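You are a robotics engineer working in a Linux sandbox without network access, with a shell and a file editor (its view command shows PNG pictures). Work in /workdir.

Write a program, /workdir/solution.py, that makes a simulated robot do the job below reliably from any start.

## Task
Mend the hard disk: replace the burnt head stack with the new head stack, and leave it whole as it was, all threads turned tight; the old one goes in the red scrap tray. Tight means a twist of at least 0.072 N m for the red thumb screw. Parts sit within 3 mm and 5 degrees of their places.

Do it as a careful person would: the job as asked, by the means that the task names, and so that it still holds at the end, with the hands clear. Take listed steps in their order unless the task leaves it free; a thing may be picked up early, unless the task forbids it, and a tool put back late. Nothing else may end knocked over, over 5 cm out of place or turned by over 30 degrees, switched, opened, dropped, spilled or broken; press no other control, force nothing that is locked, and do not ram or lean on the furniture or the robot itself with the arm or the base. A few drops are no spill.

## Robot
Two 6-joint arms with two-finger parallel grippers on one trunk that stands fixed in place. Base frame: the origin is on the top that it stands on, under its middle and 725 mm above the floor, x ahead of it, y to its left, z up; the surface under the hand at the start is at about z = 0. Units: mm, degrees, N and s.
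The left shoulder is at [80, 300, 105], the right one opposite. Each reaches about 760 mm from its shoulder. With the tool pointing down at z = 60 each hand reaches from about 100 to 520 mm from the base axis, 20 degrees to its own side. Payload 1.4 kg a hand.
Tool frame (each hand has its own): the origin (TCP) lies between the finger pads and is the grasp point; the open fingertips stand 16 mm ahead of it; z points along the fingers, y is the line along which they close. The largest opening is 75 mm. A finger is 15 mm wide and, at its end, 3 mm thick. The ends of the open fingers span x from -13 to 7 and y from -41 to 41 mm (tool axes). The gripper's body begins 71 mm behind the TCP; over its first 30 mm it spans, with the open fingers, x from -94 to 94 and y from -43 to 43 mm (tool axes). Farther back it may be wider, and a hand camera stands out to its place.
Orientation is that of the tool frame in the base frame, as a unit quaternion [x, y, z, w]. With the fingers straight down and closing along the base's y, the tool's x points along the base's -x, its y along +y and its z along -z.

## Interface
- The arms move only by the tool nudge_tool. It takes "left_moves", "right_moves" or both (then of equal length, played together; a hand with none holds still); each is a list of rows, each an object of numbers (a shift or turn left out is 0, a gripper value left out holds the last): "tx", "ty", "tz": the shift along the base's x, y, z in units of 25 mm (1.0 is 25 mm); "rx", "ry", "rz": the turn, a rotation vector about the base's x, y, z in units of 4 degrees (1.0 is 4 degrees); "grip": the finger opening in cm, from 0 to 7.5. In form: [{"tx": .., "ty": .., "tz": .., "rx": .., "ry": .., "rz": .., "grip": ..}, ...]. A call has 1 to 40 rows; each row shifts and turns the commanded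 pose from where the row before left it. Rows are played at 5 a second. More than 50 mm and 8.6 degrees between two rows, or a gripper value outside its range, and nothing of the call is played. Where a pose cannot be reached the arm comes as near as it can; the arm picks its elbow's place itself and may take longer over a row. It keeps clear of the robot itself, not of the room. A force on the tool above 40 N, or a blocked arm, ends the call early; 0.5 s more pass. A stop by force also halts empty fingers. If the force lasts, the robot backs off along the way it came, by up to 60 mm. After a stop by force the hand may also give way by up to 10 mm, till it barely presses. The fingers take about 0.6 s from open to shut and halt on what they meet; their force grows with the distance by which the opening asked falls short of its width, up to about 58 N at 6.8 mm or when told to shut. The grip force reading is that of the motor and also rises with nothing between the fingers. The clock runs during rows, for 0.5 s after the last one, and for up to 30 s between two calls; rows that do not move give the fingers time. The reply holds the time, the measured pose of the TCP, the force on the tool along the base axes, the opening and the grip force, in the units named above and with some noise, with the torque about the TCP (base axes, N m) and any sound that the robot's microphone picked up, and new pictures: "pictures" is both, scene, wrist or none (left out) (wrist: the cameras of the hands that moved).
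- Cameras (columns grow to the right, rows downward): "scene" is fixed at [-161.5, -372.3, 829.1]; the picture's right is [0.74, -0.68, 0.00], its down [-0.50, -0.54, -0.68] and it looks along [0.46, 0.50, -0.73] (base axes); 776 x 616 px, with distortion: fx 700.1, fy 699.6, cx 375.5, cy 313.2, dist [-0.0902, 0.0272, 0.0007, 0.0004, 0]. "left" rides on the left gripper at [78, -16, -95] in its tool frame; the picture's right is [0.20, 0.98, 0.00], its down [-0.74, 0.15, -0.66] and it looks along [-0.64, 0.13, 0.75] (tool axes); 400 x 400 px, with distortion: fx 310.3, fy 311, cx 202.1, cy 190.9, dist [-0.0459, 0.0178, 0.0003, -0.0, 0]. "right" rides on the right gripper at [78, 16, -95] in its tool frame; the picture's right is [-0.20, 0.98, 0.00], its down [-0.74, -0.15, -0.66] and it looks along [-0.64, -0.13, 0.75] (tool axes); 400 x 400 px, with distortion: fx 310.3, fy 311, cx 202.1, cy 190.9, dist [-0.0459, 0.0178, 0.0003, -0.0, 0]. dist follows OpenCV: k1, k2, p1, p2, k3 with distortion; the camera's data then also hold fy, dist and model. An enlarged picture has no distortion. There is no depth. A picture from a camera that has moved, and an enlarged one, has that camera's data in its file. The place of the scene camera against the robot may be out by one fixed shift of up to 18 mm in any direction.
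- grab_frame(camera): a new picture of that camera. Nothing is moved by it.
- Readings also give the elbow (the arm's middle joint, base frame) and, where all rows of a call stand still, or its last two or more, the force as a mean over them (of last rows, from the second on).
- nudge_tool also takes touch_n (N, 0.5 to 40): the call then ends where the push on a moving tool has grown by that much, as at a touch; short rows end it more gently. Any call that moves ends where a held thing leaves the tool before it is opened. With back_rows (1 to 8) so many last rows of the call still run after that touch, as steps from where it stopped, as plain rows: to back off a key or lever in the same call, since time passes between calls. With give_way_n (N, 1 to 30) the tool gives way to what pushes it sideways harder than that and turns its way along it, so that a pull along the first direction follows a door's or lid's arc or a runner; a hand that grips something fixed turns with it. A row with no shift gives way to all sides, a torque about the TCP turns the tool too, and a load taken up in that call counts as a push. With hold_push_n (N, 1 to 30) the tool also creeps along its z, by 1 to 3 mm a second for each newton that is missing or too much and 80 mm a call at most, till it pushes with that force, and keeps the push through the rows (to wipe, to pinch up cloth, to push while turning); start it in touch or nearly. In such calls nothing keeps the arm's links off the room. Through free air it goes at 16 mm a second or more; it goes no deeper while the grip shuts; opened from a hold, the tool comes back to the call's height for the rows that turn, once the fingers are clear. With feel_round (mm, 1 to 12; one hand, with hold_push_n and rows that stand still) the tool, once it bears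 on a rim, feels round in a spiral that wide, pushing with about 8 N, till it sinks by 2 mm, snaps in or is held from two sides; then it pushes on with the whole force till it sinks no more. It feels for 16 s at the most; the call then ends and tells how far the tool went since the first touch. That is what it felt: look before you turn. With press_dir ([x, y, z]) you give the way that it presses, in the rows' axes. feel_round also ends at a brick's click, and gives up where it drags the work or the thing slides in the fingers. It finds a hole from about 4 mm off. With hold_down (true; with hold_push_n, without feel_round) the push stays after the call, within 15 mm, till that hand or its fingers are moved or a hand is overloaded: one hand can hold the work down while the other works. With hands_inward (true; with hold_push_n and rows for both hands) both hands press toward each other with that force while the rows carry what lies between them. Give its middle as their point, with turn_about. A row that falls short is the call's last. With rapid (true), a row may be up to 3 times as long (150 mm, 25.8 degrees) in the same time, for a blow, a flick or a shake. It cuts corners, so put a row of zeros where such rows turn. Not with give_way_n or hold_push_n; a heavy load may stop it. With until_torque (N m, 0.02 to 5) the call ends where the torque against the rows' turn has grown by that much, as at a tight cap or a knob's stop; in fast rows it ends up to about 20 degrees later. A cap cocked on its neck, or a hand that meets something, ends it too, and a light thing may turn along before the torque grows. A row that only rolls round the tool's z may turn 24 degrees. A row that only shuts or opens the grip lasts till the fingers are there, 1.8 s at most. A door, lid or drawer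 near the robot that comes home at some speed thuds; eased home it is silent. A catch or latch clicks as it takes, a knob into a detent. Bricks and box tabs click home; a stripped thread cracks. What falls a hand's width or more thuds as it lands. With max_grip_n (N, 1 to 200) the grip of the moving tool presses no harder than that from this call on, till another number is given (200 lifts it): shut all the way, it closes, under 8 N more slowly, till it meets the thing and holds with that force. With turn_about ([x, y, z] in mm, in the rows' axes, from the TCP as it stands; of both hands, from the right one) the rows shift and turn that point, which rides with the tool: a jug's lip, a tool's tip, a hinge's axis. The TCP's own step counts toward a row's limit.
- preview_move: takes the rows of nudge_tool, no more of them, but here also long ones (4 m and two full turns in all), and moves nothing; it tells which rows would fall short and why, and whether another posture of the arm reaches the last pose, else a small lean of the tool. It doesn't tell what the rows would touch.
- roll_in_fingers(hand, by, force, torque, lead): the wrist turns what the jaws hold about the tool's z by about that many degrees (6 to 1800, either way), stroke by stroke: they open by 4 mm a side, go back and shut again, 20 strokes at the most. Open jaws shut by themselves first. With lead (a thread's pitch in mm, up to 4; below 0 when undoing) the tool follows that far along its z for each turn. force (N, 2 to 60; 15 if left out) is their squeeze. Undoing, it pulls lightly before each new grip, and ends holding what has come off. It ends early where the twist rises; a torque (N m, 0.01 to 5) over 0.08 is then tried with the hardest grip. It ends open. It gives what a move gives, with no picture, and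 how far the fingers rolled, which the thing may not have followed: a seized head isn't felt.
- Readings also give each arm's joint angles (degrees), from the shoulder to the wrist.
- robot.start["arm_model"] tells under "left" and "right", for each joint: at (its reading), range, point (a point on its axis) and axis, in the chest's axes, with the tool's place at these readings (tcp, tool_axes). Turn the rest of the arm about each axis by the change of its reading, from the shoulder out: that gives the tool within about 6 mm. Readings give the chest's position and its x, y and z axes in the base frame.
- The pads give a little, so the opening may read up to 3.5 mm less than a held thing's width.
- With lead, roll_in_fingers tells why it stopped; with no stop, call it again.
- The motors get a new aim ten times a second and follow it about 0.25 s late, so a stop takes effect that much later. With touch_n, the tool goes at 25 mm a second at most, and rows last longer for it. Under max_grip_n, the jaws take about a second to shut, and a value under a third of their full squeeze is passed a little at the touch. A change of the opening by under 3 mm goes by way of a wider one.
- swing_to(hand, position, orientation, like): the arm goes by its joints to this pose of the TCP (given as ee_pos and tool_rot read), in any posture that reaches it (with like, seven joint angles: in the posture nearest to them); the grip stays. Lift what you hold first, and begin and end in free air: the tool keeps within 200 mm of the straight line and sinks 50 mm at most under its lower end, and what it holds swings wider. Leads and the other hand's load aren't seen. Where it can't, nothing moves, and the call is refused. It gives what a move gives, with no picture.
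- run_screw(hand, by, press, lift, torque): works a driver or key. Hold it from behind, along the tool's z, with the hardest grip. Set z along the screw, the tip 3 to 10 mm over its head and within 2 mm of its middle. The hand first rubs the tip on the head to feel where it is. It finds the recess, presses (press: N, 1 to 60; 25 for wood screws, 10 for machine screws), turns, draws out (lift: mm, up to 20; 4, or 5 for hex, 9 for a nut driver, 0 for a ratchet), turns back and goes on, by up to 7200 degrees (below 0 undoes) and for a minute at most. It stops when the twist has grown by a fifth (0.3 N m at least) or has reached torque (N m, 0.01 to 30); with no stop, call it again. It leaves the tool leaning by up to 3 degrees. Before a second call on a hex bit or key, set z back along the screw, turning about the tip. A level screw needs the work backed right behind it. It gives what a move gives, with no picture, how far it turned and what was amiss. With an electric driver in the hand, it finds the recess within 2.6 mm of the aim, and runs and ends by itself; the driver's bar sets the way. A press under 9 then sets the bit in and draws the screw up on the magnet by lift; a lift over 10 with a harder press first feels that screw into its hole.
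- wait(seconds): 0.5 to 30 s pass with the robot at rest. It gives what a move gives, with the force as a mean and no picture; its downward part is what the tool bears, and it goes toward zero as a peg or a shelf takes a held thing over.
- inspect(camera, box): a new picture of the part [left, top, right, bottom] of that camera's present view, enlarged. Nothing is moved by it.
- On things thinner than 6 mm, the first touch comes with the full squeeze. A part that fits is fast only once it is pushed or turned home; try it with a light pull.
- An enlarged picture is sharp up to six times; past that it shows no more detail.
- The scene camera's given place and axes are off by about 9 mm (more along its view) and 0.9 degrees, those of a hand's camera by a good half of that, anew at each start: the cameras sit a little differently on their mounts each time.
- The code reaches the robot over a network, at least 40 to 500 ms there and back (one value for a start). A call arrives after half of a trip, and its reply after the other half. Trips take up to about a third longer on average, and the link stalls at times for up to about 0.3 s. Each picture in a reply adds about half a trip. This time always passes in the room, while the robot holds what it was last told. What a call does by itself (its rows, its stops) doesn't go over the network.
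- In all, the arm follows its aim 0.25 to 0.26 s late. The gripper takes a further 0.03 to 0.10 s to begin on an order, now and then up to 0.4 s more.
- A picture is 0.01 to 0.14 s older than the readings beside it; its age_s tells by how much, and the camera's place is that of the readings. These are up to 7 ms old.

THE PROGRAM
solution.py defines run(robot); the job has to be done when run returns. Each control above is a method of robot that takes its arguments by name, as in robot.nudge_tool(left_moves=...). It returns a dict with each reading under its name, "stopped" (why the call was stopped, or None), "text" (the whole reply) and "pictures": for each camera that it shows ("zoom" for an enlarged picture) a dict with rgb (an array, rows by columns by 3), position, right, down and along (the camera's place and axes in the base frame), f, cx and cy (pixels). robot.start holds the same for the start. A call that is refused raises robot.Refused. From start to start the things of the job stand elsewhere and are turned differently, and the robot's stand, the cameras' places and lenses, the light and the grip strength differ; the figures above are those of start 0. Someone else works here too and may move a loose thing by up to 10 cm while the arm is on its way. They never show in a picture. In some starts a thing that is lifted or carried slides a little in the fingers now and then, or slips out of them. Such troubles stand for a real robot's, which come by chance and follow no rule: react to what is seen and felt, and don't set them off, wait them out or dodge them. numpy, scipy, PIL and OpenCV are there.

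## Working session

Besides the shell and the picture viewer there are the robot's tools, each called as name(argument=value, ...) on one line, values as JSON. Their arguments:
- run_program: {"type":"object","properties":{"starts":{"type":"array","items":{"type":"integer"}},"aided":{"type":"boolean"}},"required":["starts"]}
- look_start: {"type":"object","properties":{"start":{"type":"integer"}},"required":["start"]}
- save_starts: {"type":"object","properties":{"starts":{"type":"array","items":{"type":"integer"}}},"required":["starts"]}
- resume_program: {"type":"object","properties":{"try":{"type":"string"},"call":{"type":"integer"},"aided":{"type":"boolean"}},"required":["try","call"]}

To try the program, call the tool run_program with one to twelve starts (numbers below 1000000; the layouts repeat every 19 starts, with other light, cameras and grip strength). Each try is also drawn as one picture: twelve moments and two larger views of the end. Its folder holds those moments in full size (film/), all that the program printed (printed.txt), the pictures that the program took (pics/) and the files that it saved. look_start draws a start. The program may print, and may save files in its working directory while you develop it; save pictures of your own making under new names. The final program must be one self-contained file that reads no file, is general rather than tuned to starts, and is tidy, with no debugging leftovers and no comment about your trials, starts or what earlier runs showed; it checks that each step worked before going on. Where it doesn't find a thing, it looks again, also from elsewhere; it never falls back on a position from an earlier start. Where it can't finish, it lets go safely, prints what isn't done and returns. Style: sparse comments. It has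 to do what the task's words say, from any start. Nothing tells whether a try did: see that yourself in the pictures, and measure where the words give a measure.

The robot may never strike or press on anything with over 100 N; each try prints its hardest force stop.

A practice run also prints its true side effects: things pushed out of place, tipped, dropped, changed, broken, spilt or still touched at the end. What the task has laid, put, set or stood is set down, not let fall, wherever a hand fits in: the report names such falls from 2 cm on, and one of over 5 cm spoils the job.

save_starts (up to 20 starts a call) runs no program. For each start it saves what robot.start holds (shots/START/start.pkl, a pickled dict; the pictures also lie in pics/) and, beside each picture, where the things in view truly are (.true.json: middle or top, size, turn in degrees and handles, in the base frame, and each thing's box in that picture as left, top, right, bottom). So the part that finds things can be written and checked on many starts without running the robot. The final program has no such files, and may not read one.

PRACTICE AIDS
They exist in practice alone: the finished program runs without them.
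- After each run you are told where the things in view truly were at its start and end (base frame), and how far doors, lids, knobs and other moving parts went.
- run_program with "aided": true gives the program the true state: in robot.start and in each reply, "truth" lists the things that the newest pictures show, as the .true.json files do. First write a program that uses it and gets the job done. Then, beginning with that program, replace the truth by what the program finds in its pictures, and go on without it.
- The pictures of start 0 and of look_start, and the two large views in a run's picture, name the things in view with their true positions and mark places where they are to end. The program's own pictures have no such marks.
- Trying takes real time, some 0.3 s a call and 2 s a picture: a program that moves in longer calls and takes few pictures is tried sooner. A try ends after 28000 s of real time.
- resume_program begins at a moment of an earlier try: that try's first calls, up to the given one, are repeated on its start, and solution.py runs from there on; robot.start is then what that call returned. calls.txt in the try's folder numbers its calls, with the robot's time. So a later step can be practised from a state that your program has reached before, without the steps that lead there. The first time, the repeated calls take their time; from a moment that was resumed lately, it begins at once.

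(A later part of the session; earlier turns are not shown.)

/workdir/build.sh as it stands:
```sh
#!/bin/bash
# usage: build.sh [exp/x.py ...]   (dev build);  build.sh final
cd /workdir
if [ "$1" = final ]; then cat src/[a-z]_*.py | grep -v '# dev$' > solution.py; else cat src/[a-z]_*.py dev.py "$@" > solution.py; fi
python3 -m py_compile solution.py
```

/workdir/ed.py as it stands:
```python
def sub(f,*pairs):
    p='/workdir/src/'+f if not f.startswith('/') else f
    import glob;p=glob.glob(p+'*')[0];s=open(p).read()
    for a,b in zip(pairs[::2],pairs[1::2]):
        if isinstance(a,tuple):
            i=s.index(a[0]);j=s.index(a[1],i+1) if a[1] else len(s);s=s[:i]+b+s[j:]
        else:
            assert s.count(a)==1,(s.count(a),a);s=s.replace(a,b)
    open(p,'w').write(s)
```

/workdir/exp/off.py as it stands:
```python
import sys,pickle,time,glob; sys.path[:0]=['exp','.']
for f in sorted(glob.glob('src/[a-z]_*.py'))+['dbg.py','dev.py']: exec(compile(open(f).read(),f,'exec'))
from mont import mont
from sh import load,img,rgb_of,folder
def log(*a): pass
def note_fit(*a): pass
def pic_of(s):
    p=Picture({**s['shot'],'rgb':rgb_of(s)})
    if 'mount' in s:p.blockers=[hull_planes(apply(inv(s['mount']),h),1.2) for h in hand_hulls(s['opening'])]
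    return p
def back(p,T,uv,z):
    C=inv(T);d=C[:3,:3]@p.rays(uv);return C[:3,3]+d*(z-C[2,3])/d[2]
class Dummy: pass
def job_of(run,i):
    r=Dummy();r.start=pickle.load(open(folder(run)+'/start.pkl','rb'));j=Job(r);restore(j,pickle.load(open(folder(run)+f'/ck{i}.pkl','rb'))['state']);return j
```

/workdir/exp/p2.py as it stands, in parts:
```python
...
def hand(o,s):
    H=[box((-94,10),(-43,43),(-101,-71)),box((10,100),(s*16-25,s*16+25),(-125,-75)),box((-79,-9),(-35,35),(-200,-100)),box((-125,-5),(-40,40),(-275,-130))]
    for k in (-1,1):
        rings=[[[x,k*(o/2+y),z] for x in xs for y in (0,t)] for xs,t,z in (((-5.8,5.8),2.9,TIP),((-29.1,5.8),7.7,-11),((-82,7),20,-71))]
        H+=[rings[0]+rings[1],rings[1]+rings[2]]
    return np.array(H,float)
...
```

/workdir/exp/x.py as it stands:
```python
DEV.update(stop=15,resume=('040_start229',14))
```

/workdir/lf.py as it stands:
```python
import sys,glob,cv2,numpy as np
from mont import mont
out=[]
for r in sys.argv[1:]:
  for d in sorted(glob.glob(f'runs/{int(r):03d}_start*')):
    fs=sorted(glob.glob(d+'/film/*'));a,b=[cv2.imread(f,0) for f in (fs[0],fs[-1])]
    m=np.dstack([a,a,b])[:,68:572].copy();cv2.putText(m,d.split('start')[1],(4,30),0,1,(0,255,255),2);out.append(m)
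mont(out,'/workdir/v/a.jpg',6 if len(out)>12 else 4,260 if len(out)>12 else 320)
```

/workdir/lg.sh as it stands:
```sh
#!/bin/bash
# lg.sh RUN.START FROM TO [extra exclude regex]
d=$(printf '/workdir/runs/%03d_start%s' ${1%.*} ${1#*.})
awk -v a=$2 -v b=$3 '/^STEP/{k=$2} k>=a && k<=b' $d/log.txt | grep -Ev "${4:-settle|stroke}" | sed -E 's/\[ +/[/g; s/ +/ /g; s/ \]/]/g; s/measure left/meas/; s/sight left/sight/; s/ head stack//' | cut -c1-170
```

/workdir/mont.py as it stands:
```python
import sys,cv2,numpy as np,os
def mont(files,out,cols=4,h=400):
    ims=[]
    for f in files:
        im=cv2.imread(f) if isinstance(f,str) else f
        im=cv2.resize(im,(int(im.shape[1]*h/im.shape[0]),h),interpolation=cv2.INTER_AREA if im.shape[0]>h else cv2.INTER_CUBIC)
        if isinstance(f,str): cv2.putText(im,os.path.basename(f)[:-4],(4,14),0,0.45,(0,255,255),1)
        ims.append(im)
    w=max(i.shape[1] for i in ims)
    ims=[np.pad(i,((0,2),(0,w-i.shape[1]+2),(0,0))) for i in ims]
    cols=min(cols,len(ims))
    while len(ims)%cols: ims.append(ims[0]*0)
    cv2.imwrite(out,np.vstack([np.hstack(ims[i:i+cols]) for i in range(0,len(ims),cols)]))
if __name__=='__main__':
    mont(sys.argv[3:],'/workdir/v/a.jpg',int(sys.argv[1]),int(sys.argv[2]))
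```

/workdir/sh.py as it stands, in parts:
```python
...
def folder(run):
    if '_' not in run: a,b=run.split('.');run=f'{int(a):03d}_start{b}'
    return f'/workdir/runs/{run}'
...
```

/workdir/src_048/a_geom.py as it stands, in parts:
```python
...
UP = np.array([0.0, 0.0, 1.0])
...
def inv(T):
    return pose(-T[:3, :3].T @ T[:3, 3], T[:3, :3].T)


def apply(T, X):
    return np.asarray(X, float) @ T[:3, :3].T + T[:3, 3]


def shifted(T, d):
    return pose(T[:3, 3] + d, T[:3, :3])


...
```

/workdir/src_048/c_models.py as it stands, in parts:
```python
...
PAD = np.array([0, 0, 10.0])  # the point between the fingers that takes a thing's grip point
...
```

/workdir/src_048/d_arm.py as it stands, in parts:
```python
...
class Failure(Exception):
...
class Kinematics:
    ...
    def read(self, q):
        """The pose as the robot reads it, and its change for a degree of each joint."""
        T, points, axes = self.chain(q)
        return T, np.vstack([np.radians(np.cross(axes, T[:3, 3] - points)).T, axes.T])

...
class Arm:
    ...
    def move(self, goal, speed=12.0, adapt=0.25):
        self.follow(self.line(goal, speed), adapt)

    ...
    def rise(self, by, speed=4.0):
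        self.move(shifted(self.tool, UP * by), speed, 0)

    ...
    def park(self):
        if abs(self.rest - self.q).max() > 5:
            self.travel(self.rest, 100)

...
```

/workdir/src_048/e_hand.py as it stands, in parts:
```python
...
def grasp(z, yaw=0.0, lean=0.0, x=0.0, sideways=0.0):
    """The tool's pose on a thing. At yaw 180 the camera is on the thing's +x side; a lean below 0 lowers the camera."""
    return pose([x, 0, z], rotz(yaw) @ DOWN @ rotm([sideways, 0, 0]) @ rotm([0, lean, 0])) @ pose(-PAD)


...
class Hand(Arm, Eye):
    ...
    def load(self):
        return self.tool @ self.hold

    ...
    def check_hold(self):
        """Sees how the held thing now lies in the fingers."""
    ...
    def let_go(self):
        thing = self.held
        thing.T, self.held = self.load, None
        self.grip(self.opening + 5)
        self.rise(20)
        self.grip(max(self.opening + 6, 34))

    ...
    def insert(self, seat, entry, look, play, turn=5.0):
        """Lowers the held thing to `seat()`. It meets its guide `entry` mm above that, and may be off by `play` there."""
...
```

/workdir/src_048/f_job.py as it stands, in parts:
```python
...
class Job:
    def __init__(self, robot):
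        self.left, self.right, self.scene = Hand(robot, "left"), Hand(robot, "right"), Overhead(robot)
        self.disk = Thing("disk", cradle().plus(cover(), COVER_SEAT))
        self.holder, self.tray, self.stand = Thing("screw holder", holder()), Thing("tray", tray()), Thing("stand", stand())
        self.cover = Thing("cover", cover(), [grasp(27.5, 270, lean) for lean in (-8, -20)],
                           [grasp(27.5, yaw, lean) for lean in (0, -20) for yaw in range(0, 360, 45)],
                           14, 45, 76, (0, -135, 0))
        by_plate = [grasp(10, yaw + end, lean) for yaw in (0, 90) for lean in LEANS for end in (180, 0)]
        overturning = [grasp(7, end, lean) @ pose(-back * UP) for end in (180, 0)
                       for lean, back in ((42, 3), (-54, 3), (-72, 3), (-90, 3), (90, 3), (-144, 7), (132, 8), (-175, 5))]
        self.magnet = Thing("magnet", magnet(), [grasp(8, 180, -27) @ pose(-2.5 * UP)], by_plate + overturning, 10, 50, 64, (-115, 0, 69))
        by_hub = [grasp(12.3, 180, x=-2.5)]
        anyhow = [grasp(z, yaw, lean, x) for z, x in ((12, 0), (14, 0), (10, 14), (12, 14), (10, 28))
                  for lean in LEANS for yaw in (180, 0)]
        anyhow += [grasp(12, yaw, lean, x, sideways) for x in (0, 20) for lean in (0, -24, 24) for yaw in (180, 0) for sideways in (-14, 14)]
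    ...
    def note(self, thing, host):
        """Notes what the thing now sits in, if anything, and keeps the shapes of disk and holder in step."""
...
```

View /workdir/v/a.jpg

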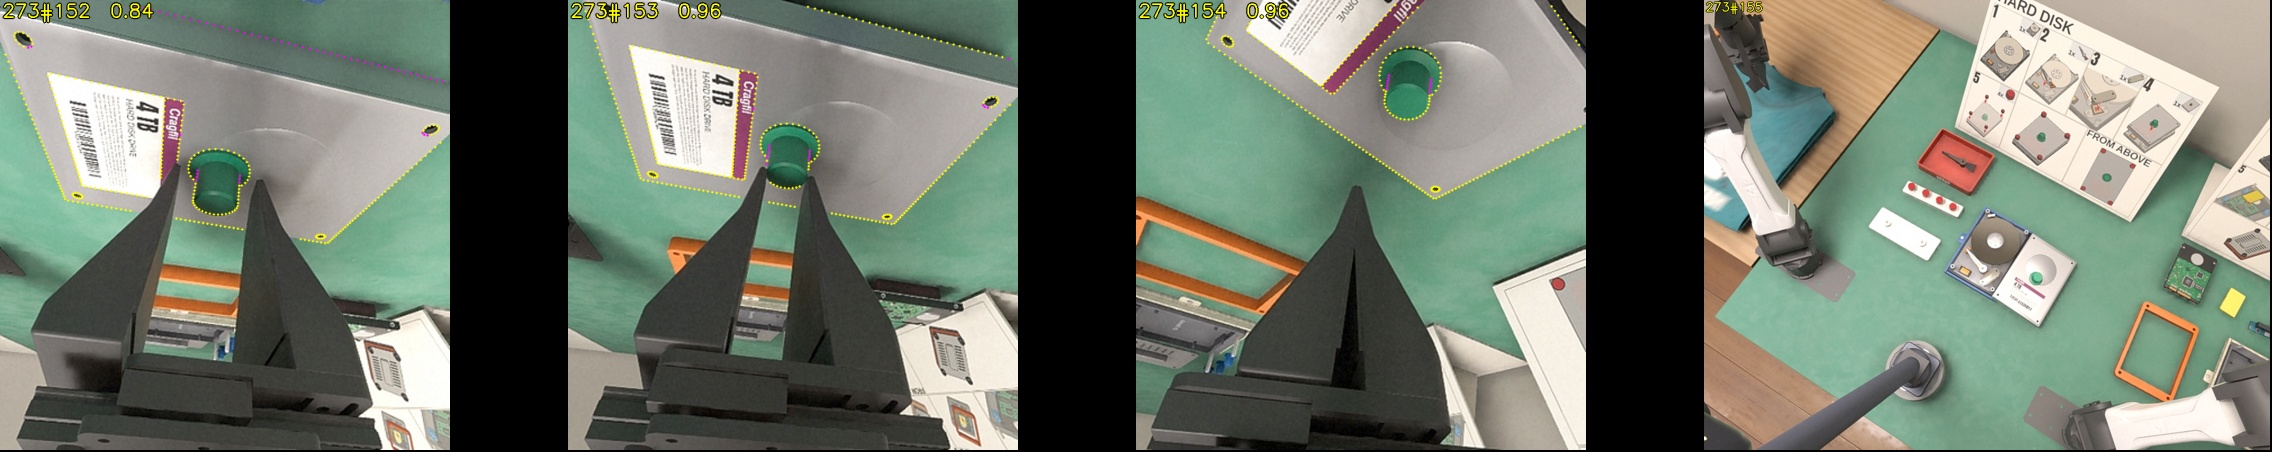

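```bash
cd /workdir && cat > exp/t_rec.py <<'E'
exec(open('exp/off.py').read())
D=load(sys.argv[1]);a=D['shots'][int(sys.argv[2])]['call'];b=D['shots'][int(sys.argv[3])]['call']
for i in range(a-1,b):
    k,kw,o=D['rec'][i]
    rows=kw.get('left_moves',[])
    print(i,k,len(rows),'dz %.1f'%sum(25*r.get('tz',0) for r in rows),[r['grip'] for r in rows if 'grip' in r],o['left_ee_pos'],o['left_opening'],o['left_grasp_force'],o['left_wrist_force'],o['left_joint angles'])
E
python3 exp/t_rec.py 048_start273 151 154
```

```text
Traceback (most recent call last):
  File "/workdir/exp/t_rec.py", line 6, in <module>
    print(i,k,len(rows),'dz %.1f'%sum(25*r.get('tz',0) for r in rows),[r['grip'] for r in rows if 'grip' in r],o['left_ee_pos'],o['left_opening'],o['left_grasp_force'],o['left_wrist_force'],o['left_joint angles'])
                                                                                                               ~^^^^^^^^^^^^^^^
KeyError: 'left_ee_pos'
```

```bash
cd /workdir && sed -i "s/^    rows=kw/    if 'left_ee_pos' not in o: print(i,k);continue\n    rows=kw/" exp/t_rec.py && python3 exp/t_rec.py 048_start273 151 154
```

```text
512 inspect
513 nudge_tool 10 dz -10.4 [] [261.6, -122.4, 36.3] 31.9 0.0 [1.9, -1.5, 0.4] [63.9, 41.1, 0.0, 68.1, 56.0, 81.7, -26.0]
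514 inspect
515 nudge_tool 4 dz -0.5 [] [261.3, -122.3, 36.0] 31.9 0.1 [0.8, -1.3, 0.6] [63.9, 41.1, 0.0, 68.2, 56.0, 81.7, -26.0]
516 nudge_tool 4 dz -0.7 [] [261.5, -121.8, 33.2] 31.9 0.0 [-2.2, 3.7, -1.8] [63.9, 41.6, 0.0, 68.0, 56.1, 81.7, -26.0]
517 nudge_tool 4 dz 1.1 [] [261.2, -122.0, 33.5] 31.9 0.0 [-1.7, 4.1, -1.6] [63.9, 41.5, 0.0, 68.0, 56.1, 81.7, -26.0]
518 nudge_tool 4 dz 0.5 [] [260.7, -122.5, 33.7] 31.9 0.1 [-2.0, 4.1, -0.8] [64.0, 41.5, 0.0, 68.0, 56.1, 81.7, -26.0]
519 nudge_tool 4 dz 0.6 [] [260.7, -122.7, 34.0] 31.9 0.0 [-0.1, 2.0, -1.5] [64.0, 41.5, 0.0, 68.0, 56.0, 81.7, -26.0]
520 nudge_tool 4 dz 0.4 [] [261.0, -122.5, 34.2] 31.9 0.0 [2.0, -3.9, -0.8] [63.9, 41.4, 0.0, 68.1, 56.0, 81.7, -26.0]
521 nudge_tool 1 dz 0.0 [0.0] [260.8, -121.6, 38.0] 17.1 40.0 [-0.9, 2.5, -1.0] [64.0, 41.0, 0.0, 68.0, 56.4, 81.9, -26.0]
522 swing_to 0 dz 0.0 [] [260.8, -121.7, 38.0] 17.1 39.4 [-0.9, 3.2, -0.7] [64.0, 41.0, 0.0, 68.0, 56.4, 81.9, -26.0]
523 nudge_tool 11 dz 23.2 [] [259.7, -118.5, 58.2] 16.7 38.5 [3.5, -6.1, 1.5] [63.9, 40.4, 0.0, 64.3, 61.2, 81.8, -26.0]
524 inspect
525 nudge_tool 13 dz 31.9 [] [272.6, -59.2, 91.1] 0.0 44.3 [-2.9, 4.2, -2.3] [58.6, 26.5, 0.0, 78.8, 59.4, 80.1, -31.8]
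526 swing_to 0 dz 0.0 [] [272.0, -59.4, 89.5] 0.0 44.2 [1.1, -2.2, 0.4] [58.6, 26.7, 0.0, 78.9, 59.4, 80.1, -31.6]
527 nudge_tool 12 dz 4.2 [] [258.1, -118.7, 92.5] 0.0 44.6 [-1.0, 2.4, -2.3] [64.9, 50.5, 0.0, 38.7, 81.5, 90.4, -0.5]
528 inspect
```

```bash
cd /workdir && cat > exp/t_rise.py <<'E'
exec(open('exp/off.py').read())
for run in sorted(glob.glob('runs/04[078]_*')):
    run=run[5:];D=load(run);out=[]
    for l in open(folder(run)+'/log.txt'):
        if l.startswith(' close cover'):
            a=D['shots'][int(l.split('#')[1])]['call'];z=None
            for k,kw,o in D['rec'][a-2:a+12]:
                if 'left_ee_pos' not in o: continue
                if kw.get('left_moves')==[{'grip':0.0}]:
                    h=float(l.split(']')[0].split()[-1]);d=o['left_ee_pos'][2]-z;out.append('%.1f+%.1f'%(h-d,d));break
                z=o['left_ee_pos'][2]
    print(run,*out)
E
python3 exp/t_rise.py
```

```text
040_start224 27.6+0.2 27.7+0.1
040_start225 26.7+0.3 28.0+0.0
040_start226 26.9+0.5 27.2+0.1
040_start227 27.5+0.0 28.3+0.1
040_start228
040_start229 27.2+0.0 26.6+0.8
040_start230 27.4+0.0 26.4+2.0
040_start231 27.6+-0.1 28.1+0.1
040_start232 28.5+0.1 28.4+0.0
040_start233 28.2+0.1 26.7+1.1
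040_start234 28.4+0.0 27.0+0.1
040_start235 28.1+0.1 27.0+0.2
047_start236 27.2+0.0 27.9+0.1
047_start237 27.8+0.1 27.5+0.3
047_start238 27.0+0.1 28.4+-0.5
047_start239 28.3+-0.1 28.2+0.2
047_start240 27.6+-0.1 26.2+1.5
047_start241 27.5+0.1 28.3+-0.3
047_start242 27.9+0.1 27.3+0.1
047_start245 26.8+0.1 27.4+0.0
047_start247 28.4+0.1 28.3+0.0
047_start248 27.4+0.1 27.5+0.0
047_start253 27.1+0.1 28.4+0.3
047_start254 26.7+0.4
048_start262 28.1+0.0 27.4+0.7
048_start263 27.1+0.4 28.1+0.1
048_start264 27.3+0.7 26.7+3.3
048_start265 27.2+1.4 28.2+0.1
048_start266 27.9+0.1 26.0+0.2 26.9+2.7
048_start267 27.9+0.1 27.0+1.4
048_start268 27.5+0.3 28.4+0.0
048_start269 27.5+0.4 27.8+0.2
048_start270 27.9+0.1 27.8+0.3
048_start271 28.1+0.0 27.6+0.2
048_start272 27.8+0.1 27.6+0.3
048_start273 27.7+0.2 26.8+3.8 27.1+1.7
```

```bash
cd /workdir && cat > /tmp/e.py <<'E'
import sys; sys.path.insert(0,'/workdir')
from ed import sub
sub('f_','''[grasp(27.5, 270, lean) for lean in (-8, -20)],
                           [grasp(27.5, yaw, lean) for lean in (0, -20) for yaw in range(0, 360, 45)],''',
'''[grasp(28.2, 270, -8), grasp(29, 270, -20)],
                           [grasp(z, yaw, lean) for z, lean in ((28, 0), (29, -20)) for yaw in range(0, 360, 45)],''',
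'''        hand.rise(20)
        hand.check_hold()
        self.note(thing, None)
''','''        hand.lift(20)
        self.note(thing, None)
''','''        hand.rise(22, 3)
''','''        hand.lift(22, 3)
''','''            take_off(grip)
            hand.check_hold()
''','''            take_off(grip)
''','''        helper.park()

    def scrap''','''        helper.park()
        hand.check_hold()

    def scrap''')
sub('e_','''    def carry(self, place):
''','''    def lift(self, by, speed=4.0):
        """Lifts the held thing. If it slides down to the fingertips, sets it back before it falls."""
        thing, start, before = self.held, self.tool, self.hold
        self.rise(by, speed)
        self.check_hold()
        slide = (apply(self.hold @ inv(before), PAD) - PAD)[2]
        if slide > 7:
            self.move(shifted(start, UP * slide), 3, 0)
            self.let_go()
            raise Failure(f"the {thing.name} slid in the fingers")

    def carry(self, place):
''')
E
python3 /tmp/e.py; python3 lf.py 48
```

```text
(no output)
```

View /workdir/v/a.jpg

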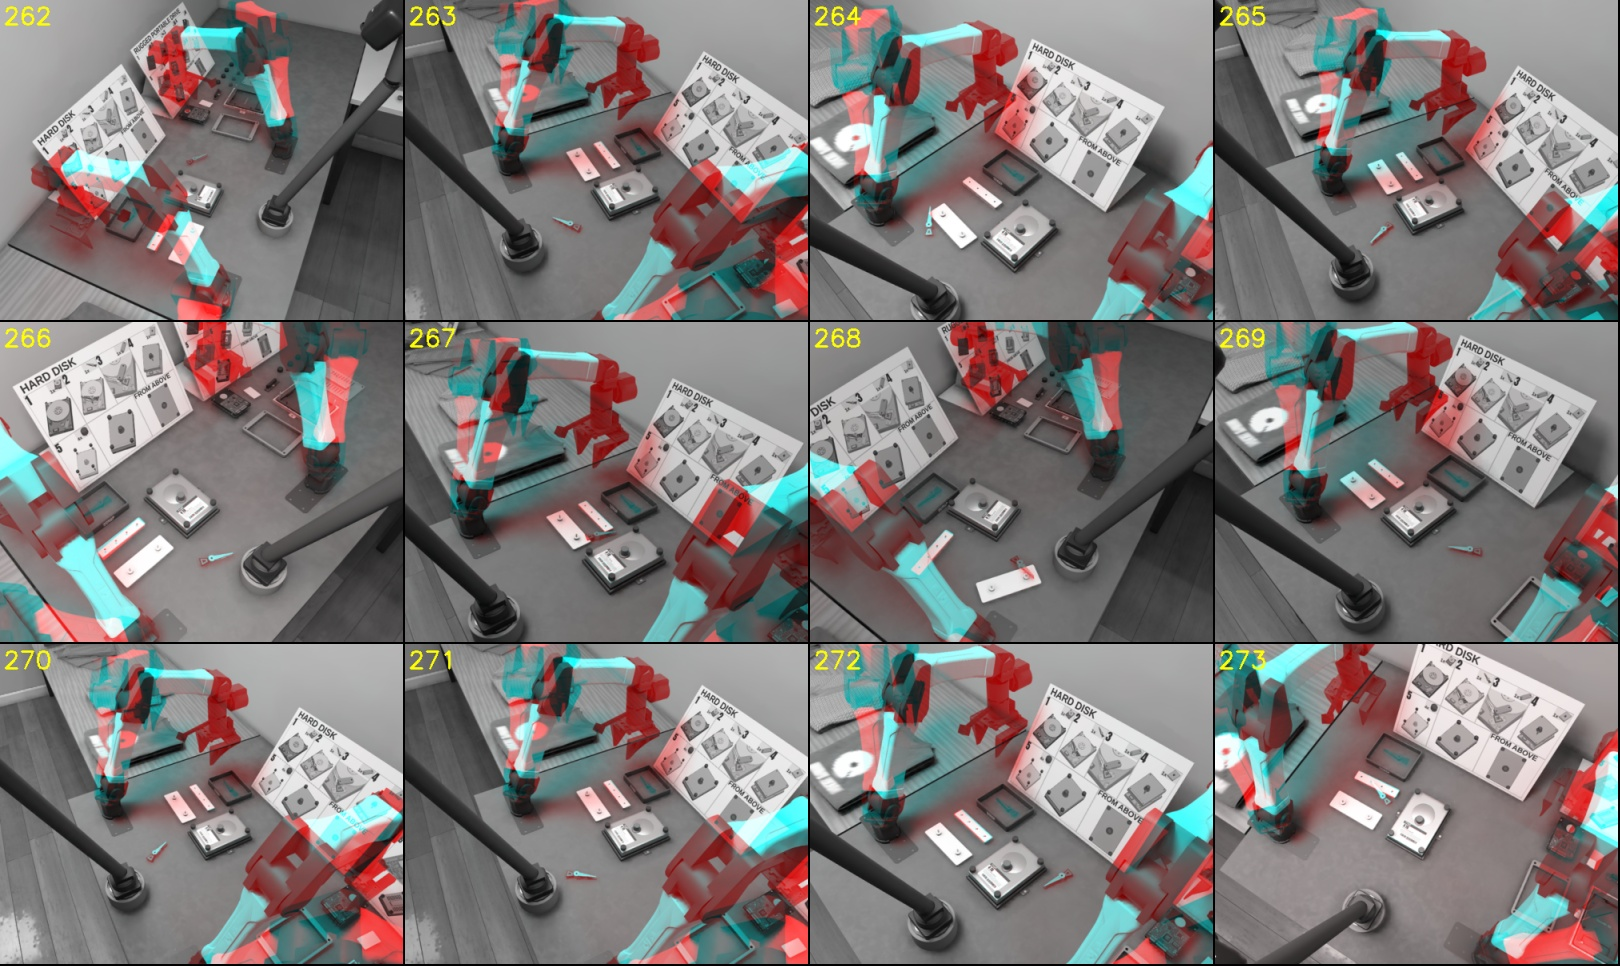

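```bash
cd /workdir && sed -i 's/14, 45, 76, (0, -135, 0))/14, 45, 77, (0, -135, 0))/' src/f_job.py && echo "
DEV.update(resume=('047_start254',10),stop=13)" > exp/r.py && ./build.sh exp/r.py && sed -n 428,434p runs/047_start254/calls.txt | cut -c1-150
```

```text
428 945.1 s nudge_tool
429 946.6 s nudge_tool
430 949.6 s nudge_tool
431 950.8 s nudge_tool
432 951.1 s inspect
433 955.2 s nudge_tool
434 955.5 s inspect
```

resume_program(try="047_start254", call=432)

```text
start 254: the program ran to its end; ended at 1236 s after 157 calls; force stops 0; side effects: none; picture: runs/049_start254/film.png
truly, at the start (base frame, mm): new head stack middle [278.0, 132.0, 13.0], turned -90.0 degrees; hard disk cover middle [260.0, 0.0, 32.0], turned -90.0 degrees; red thumb screw middle [194.0, 44.0, 34.0], turned -90.0 degrees; red thumb screw middle [326.0, 43.0, 34.0], turned -90.0 degrees; red thumb screw middle [194.0, -43.0, 34.0], turned -90.0 degrees; red thumb screw middle [326.0, -44.0, 34.0], turned -90.0 degrees; red scrap tray top [395.0, 160.0, 4.0], turned -90.0 degrees; slim laptop drive middle [415.0, -350.0, 23.0], turned -90.0 degrees; red scrap tray middle [395.0, 160.0, 12.0], turned -90.0 degrees; yellow shock pad middle [410.0, -445.0, 3.0], turned -96.0 degrees; orange sealing frame middle [252.0, -355.0, 7.0], turned -88.0 degrees; screw holder middle [299.0, 156.0, 6.0], turned -87.0 degrees; head stack stand middle [208.0, 165.0, 12.0], turned -90.0 degrees; portable drive leaflet middle [584.0, -520.0, 133.0], turned -90.0 degrees; hard disk leaflet middle [561.0, -3.0, 133.0], turned -91.0 degrees; hard disk body middle [260.0, 0.0, 17.0], turned -90.0 degrees
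truly, at the end (base frame, mm): hard disk cover middle [260.0, 0.0, 32.0], turned -90.0 degrees; burnt head stack middle [397.0, 154.0, 11.0], turned -69.0 degrees; red scrap tray top [395.0, 160.0, 4.0], turned -90.0 degrees; hard disk body middle [260.0, 0.0, 17.0], turned -90.0 degrees; rugged case shell middle [260.0, -520.0, 23.0], turned -90.0 degrees; bridge board middle [390.0, -520.0, 8.0], turned -85.0 degrees; yellow shock pad middle [410.0, -445.0, 3.0], turned -96.0 degrees; head stack stand middle [208.0, 165.0, 12.0], turned -90.0 degrees; rugged case lid middle [252.0, -685.0, 6.0], turned -92.0 degrees; orange sealing frame middle [252.0, -355.0, 7.0], turned -88.0 degrees; red scrap tray middle [395.0, 160.0, 12.0], turned -90.0 degrees; slim laptop drive middle [415.0, -350.0, 23.0], turned -90.0 degrees; portable drive leaflet middle [584.0, -520.0, 133.0], turned -90.0 degrees; hard disk leaflet middle [561.0, -3.0, 133.0], turned -91.0 degrees
Trouble in the step 'fit the new head stack': the new head stack is not seen where it was.
```

```bash
cd /workdir; ./lg.sh 49.254 10 12 | cut -c1-150 | grep -v "sight\|push"
```

```text
STEP 10 fit the new calls 432 clock 951.1 #-1
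 meas new 0.92 189 [2.99 -6.09 0.82 0.47 -0.4 13.5] #0
 meas screw holder 0.96 43 [-1.59 1.35 0.04 -0.02 -0.07 0.2] #1
 meas cover 0.87 283 [-0.87 0.71 0.43 0.04 0.09 0.02] #2
ways cover 12 #2
place left [0. 0. 29. -15.69 -15.69 -89.] to [330. -135.] 25.05 0.0 #3
 meas cover 0.81 321 [0.73 -0.79 0.16 0.04 -0.14 -0.08] #4
 meas cover 0.79 313 [-0.22 0.12 -0.33 0.03 0.12 0.04] #5
 meas cover 0.74 266 [0.19 -0.09 0.18 0.04 -0.03 -0.08] #6
 close cover 18.0 17.2 40.9 [-0.42 -0.42 28.43] #6
 hold cover 0.88 317 [-0.53 -0.07 0.09 -0.06 0.39 0.19] 17.2 #7
 hold cover 0.97 348 [-0.12 -0.01 0. 0.02 0.22 0.02] 16.9 #8
 down [-3. 0.05 -1.94] #8
 meas cover 0.87 340 [-0.08 -0.15 0.73 -0.4 -0.18 0.06] #9
 meas new 0.92 190 [-0.13 0.48 0.57 0.32 -0.51 -0.31] #10
 meas screw holder 0.96 43 [-0.1 -0.18 0.06 0. -0.01 -0.01] #11
 meas new 0.34 47 [-20.35 4.01 19.57 -1.7 -14.13 2.71] #12
FAIL fit the new the new head stack is not seen where it was #12
 meas new 0.33 49 [15.33 -45.17 2.33 0.2 -15.91 8.97] #13
 spot new [(0.71, [363.0, 295.0]), (0.59, [350.0, 288.0]), (0.59, [353.0, 310.0]), (0.58, [353.0, 307.0]), (0.53, [382.0, 306.0])] #14
 meas new 0.88 118 [0.23 1.99 1.65 0.25 -0.71 3.14] #15
 meas new 0.29 36 [1.26 1.79 7.75 11.16 -37.7 -6.93] #16
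 meas new 0.25 46 [-1.4 -0.2 0.06 6.68 -7.6 -0.19] #17
 meas new 0.28 52 [-0.75 -2.7 -0.67 7.04 -7.65 -4.61] #18
 meas new 0.31 52 [-1.34 24.1 -17.24 7.19 25.17 3.51] #19
 meas new 0.94 189 [-0.6 -0.61 1.03 0.14 -0.12 -0.08] #20
 meas new 0.94 178 [0.29 0.04 0.4 -0.03 -0.14 -0.05] #21
 meas new 0.96 192 [0.57 0.09 0.52 -0.1 -0.24 0.06] #22
 close new 15.0 13.8 35.0 [-2.25 0.03 13.03] #22
 hold new 0.92 108 [-0.09 -0.02 0.2 -0.04 0.06 0.05] 13.8 #23
 hold new 0.89 108 [0.03 -0.03 0.06 -0.06 0.35 -0.03] 13.8 #24
 hold new 0.93 114 [0.07 0. -0.04 0.01 -0.14 0.01] 13.8 #26
 peck [0. 0. 0.] [0.36 0.3 4.95 0.71 -0.95 -0.02] -6.05 #28
 hold new 0.92 110 [0.03 0.05 0.12 0.06 -0.26 0.05] 13.8 #29
 home [-0.13 -0.14 -0.14 -0.16 -0.1 0.07] #29
 meas new 0.94 193 [0.37 0.21 0.44 -0.04 -0.18 -1.24] #31
seated new [0.25 0.07 0.31 -0.21 -0.29 -1.17] #31
STEP 11 fit the magnet calls 520 clock None #31
 meas magnet 0.96 102 [0.05 0.18 0.35 -0.25 -0.73 -0.31] #32
 meas magnet 0.95 140 [0.79 -1.13 0.25 0.12 0.47 0.47] #33
 meas magnet 0.97 148 [-0.71 0.39 -0.42 0.02 0.16 0.05] #34
 meas magnet 0.98 154 [-0.18 -0.1 0.11 -0.05 -0.16 -0.09] #35
 close magnet 41.5 40.8 46.6 [1.9 0.08 9.98] #35
 hold magnet 0.93 121 [-0.12 0.08 0.22 0.01 -0.7 -0.02] 40.8 #36
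 hold magnet 0.98 128 [0.04 0.01 -0. -0.01 -0.16 0.06] 40.8 #37
 hold magnet 0.96 125 [0.02 0.01 0.01 0. -0.08 -0.03] 40.8 #39
 peck [0. 0. 0.] [0.54 0.32 1.06 0.28 -0.61 0.21] -3.94 #40
 hold magnet 0.97 126 [0.03 0.02 0.01 0.03 0.05 -0.12] 40.8 #41
 home [0. 0.29 0.89 -0.18 0.14 -0.19] #41
 *** heard: snap #41
 meas magnet 0.98 148 [0.43 -0.58 0.02 -0.06 0.52 -0.01] #43
seated magnet [0.25 0.09 0.04 -0.17 0.52 -0.28] #43
STEP 12 fit the cover calls 555 clock None #43
 meas cover 0.95 319 [-0.27 0.29 0.16 0.01 0.01 0.06] #44
 meas cover 0.92 348 [1.35 -0.61 -0.58 0.02 -0.12 0.14] #45
 meas cover 0.88 340 [0.17 0.58 -0.6 0.16 0.11 -0.01] #46
 meas cover 0.85 315 [-0.41 -0.39 0.45 -0.01 0.07 -0.02] #47
 close cover 18.0 16.9 40.4 [-0.12 1.05 28.59] #47
 hold cover 0.94 342 [-0.01 0.2 0.03 -0. -0.03 0.02] 16.9 #48
 hold cover 0.96 349 [0.02 0.12 0.02 0.06 -0.04 -0.] 16.9 #49
 hold cover 0.97 352 [0.02 -0.02 0.01 -0.03 -0.03 0.01] 16.9 #50
 peck [0. 0. 0.] [0.29 -0.34 11.84 0.25 0.07 -0.09] -3.16 #50
 hold cover 0.98 355 [0.08 0.12 0. -0.01 -0.21 -0.06] 16.9 #51
 home [0.5 -1.09 0.22 0.02 -0.08 -0.18] #51
 meas cover 0.96 375 [-0.49 1.04 -0.25 0.01 0.08 0.15] #53
seated cover [0.01 -0.05 -0.03 0.03 0.01 -0.03] #53
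```

```bash
cd /workdir && ./build.sh final && wc solution.py && awk '{ if (length>135) print NR": "length }' solution.py; grep -n "log(\|note_fit\|note_pic\|checkpoint\|dev\b\|open(\|truth" solution.py; grep -n "#" solution.py | cut -c1-170; python3 - <<'E'
import ast,re,collections
s=open('solution.py').read();t=ast.parse(s)
words=collections.Counter(re.findall(r'\w+',s))
for n in ast.walk(t):
    if isinstance(n,(ast.FunctionDef,ast.ClassDef)) and words[n.name]<2: print('unused def',n.name)
    if isinstance(n,ast.FunctionDef):
        st={x.id for x in ast.walk(n) if isinstance(x,ast.Name) and isinstance(x.ctx,ast.Store)}|{a.arg for a in n.args.args}
        ld={x.id for x in ast.walk(n) if isinstance(x,ast.Name) and isinstance(x.ctx,ast.Load)}
        if st-ld-{'_','self'}: print('unused local',n.name,st-ld-{'_','self'})
ld={x.id for x in ast.walk(t) if isinstance(x,ast.Name) and isinstance(x.ctx,ast.Load)}
for n in t.body:
    if isinstance(n,ast.Assign):
        for x in ast.walk(n.targets[0]):
            if isinstance(x,ast.Name) and x.id not in ld: print('unused global',x.id)
sa={x.attr for x in ast.walk(t) if isinstance(x,ast.Attribute) and isinstance(x.ctx,ast.Store)};la={x.attr for x in ast.walk(t) if isinstance(x,ast.Attribute) and isinstance(x.ctx,ast.Load)}
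print('unused attr',sa-la)
import builtins
defined={x.id for x in ast.walk(t) if isinstance(x,ast.Name) and isinstance(x.ctx,ast.Store)}|{x.arg for x in ast.walk(t) if isinstance(x,ast.arg)}|{x.name for x in ast.walk(t) if isinstance(x,(ast.FunctionDef,ast.ClassDef,ast.ExceptHandler))}|{(x.asname or x.name) for x in ast.walk(t) if isinstance(x,ast.alias)}|set(dir(builtins))
print('undefined',ld-defined)
E
grep -n "\.shape\b" solution.py | grep -n "fit\.\|self.shape" | cut -c1-160; grep -n "\.rgb\|\.matches\|fit\.cov\|\.share\|\.reply" solution.py | cut -c1-150
```

```text
 1820 10627 86569 solution.py
769: 137
1045: 136
1265: 138
1269: 141
1292: 137
1419: 136
1437: 139
133:        light, red = np.log(total) / 0.25, (r - g) / total / 0.1
13:# ---------------------------------------------------------------- geometry (mm, degrees)
114:# ---------------------------------------------------------------- fitting shapes to pictures
116:# What grows across an edge toward its inside; a minus sign means that it falls.
396:# ---------------------------------------------------------------- the shapes of the things
399:PAD = np.array([0, 0, 10.0])  # the point between the fingers that takes a thing's grip point
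406:PARKED = flat_pose(0, 0.2, 0, 0.55)  # a head stack on its pivot, with the heads in the ramp
408:LEAFLET_SLOPE = 0.55  # how far it leans back for each mm of height
409:HEAD = 16.0  # how far above its tip a screw is held
518:# The robot's own posts: x, y, the radius and height that the arms keep out of, and how much of that radius is to spare.
527:# ---------------------------------------------------------------- arms
531:FRICTION = np.array([0.55, 1.3, 0.95, 0.75, 0.85, 0.8])  # degrees by which a joint trails its aim
532:LAG = np.array([0, 0, 0, 0.45, 0.45, 0.45])  # rows by which the wrist trails the big joints
533:PACE = np.array([5, 4, 6, 8, 8, 16])  # degrees a row
535:STIFFNESS = np.radians([80, 80, 80, 10, 10, 10]) * 1000  # N mm per degree
644:        self.daring = 0.0  # from 0 to 1: how much of its margins the arm gives up
884:# ---------------------------------------------------------------- cameras and hands
891:EMPTY, ROUND_HEAD = 4, 28  # openings: of fingers that hold nothing, and of fingers clear of a screw's head
913:    enough = 0.66  # the share of its outline by which a search knows it
1245:# ---------------------------------------------------------------- the job
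1247:IDLE = 10.0  # degrees of a stroke that the screw does not follow
1248:TIGHT = 0.095  # N m, with a margin over what is asked
1314:    # ---- finding things
1396:    # ---- moving loose things
1510:    # ---- screws
1671:    # ---- cover, magnet and head stacks
1773:    # ---- the whole
unused def run
unused local guesses {'eye'}
unused attr set()
undefined set()
4:372:        self.shape, self.info, self.share, self.count, self.matches = shape, np.zeros((6, 6)), 0.0, 0, []
6:916:        self.name, self.shape = name, shape
7:924:        return apply(self.T, self.shape.middle)
8:932:        return self.shape.distance(apply(inv(self.T), points)).min()
9:937:        return 2 * abs(points[self.shape.distance(apply(grip, points)) < 0.3, 1]).max()
10:942:        return pose(-UP * (np.vstack(self.shape.corners) @ R[2]).min(), R)
11:950:        return [hint for rest in self.rests for hint in sweep(pic, camera, self.mark or self.shape, centre, half, rest)]
124:        self.rgb = np.ascontiguousarray(shot["rgb"]).astype(np.uint8)
128:        self.size = np.array(self.rgb.shape[1::-1])
130:        self.smooth = cv2.GaussianBlur(self.rgb.astype(np.float32), (0, 0), 0.8)
372:        self.shape, self.info, self.share, self.count, self.matches = shape, np.zeros((6, 6)), 0.0, 0, []
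374:            self.matches = []
379:                    self.matches.append((keep, offset, score, np.einsum("ni,nij->nj", normal, flow), uv, normal, pic))
380:            if not self.matches:
382:            keep, offset, score, J = (np.concatenate([m[i] for m in self.matches]) for i in range(4))
391:            self.share, self.count = good.mean(), good.sum()
393:        self.quality = self.share * min(1, self.count / 40)
653:        self.reply, self.opening = reply, reply[self.side + "_opening"]
683:        stop = self.reply["stopped"] or ("the arm fell short" if "out of reach" in self.reply["text"] else None)
```

```bash
cd /workdir && awk '{ if (length>130 && $0 !~ /# dev$/) print FILENAME":"FNR": "$0 }' src/*.py; grep -n "\.rgb\|\.matches" dev.py dbg.py sh.py | cut -c1-120
```

```text
src/c_models.py:120:     return Shape().prism("tray", rect(-64, 64, -49, 49, 5), 0, 24, RED, step=3, foot=-GREEN, side=0, top=rect(-65, 65, -50, 50, 5))
src/d_arm.py:243:         """Those joint angles, raised to that height, unfolded from the arm's foot, swung off the trunk and drawn in from the leaflet."""
src/e_hand.py:166:         return lambda X: room[tuple(np.moveaxis(((X - TABLE[0, 0])[..., :2] / CELL + 1.5).astype(int).clip(0, TABLE.shape[:2]), -1, 0))]
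src/f_job.py:21:         self.magnet = Thing("magnet", magnet(), [grasp(8, 180, -27) @ pose(-2.5 * UP)], by_plate + overturning, 10, 50, 64, (-115, 0, 69))
src/f_job.py:25:         anyhow += [grasp(12, yaw, lean, x, sideways) for x in (0, 20) for lean in (0, -24, 24) for yaw in (180, 0) for sideways in (-14, 14)]
src/f_job.py:48:         return [(self.cover, COVER_SEAT), (self.magnet, MAGNET_SEAT), (self.burnt, STACK_SEAT @ PARKED), (self.new, STACK_SEAT @ PARKED),
src/f_job.py:127:                 if thing.T is not None and norm(thing.middle - point) < 20 and hand.measure(thing, (ROUGH, ASKEW, TUMBLED), 0.8, 70):
src/f_job.py:175:         return [other for other in (self.cover, self.magnet, self.new) if other is not thing and other.T is not None and not other.host]
src/f_job.py:193:         outline = np.vstack([s * thing.shape.rows[::3, :3] for s in (1, 0.75, 0.5, 0.25)] + [[12 * heading(a) for a in range(0, 360, 60)]])
src/f_job.py:275:             barred = np.array([roll for roll in rolls if not hand.reaches(hand.facing(point, roll) @ grasp(HEAD, lean=lean), 22, 5)])
dbg.py:5:        im=np.clip(255*(pic.rgb[:,:,::-1]/255.)**.75,0,255).astype(np.uint8)
```

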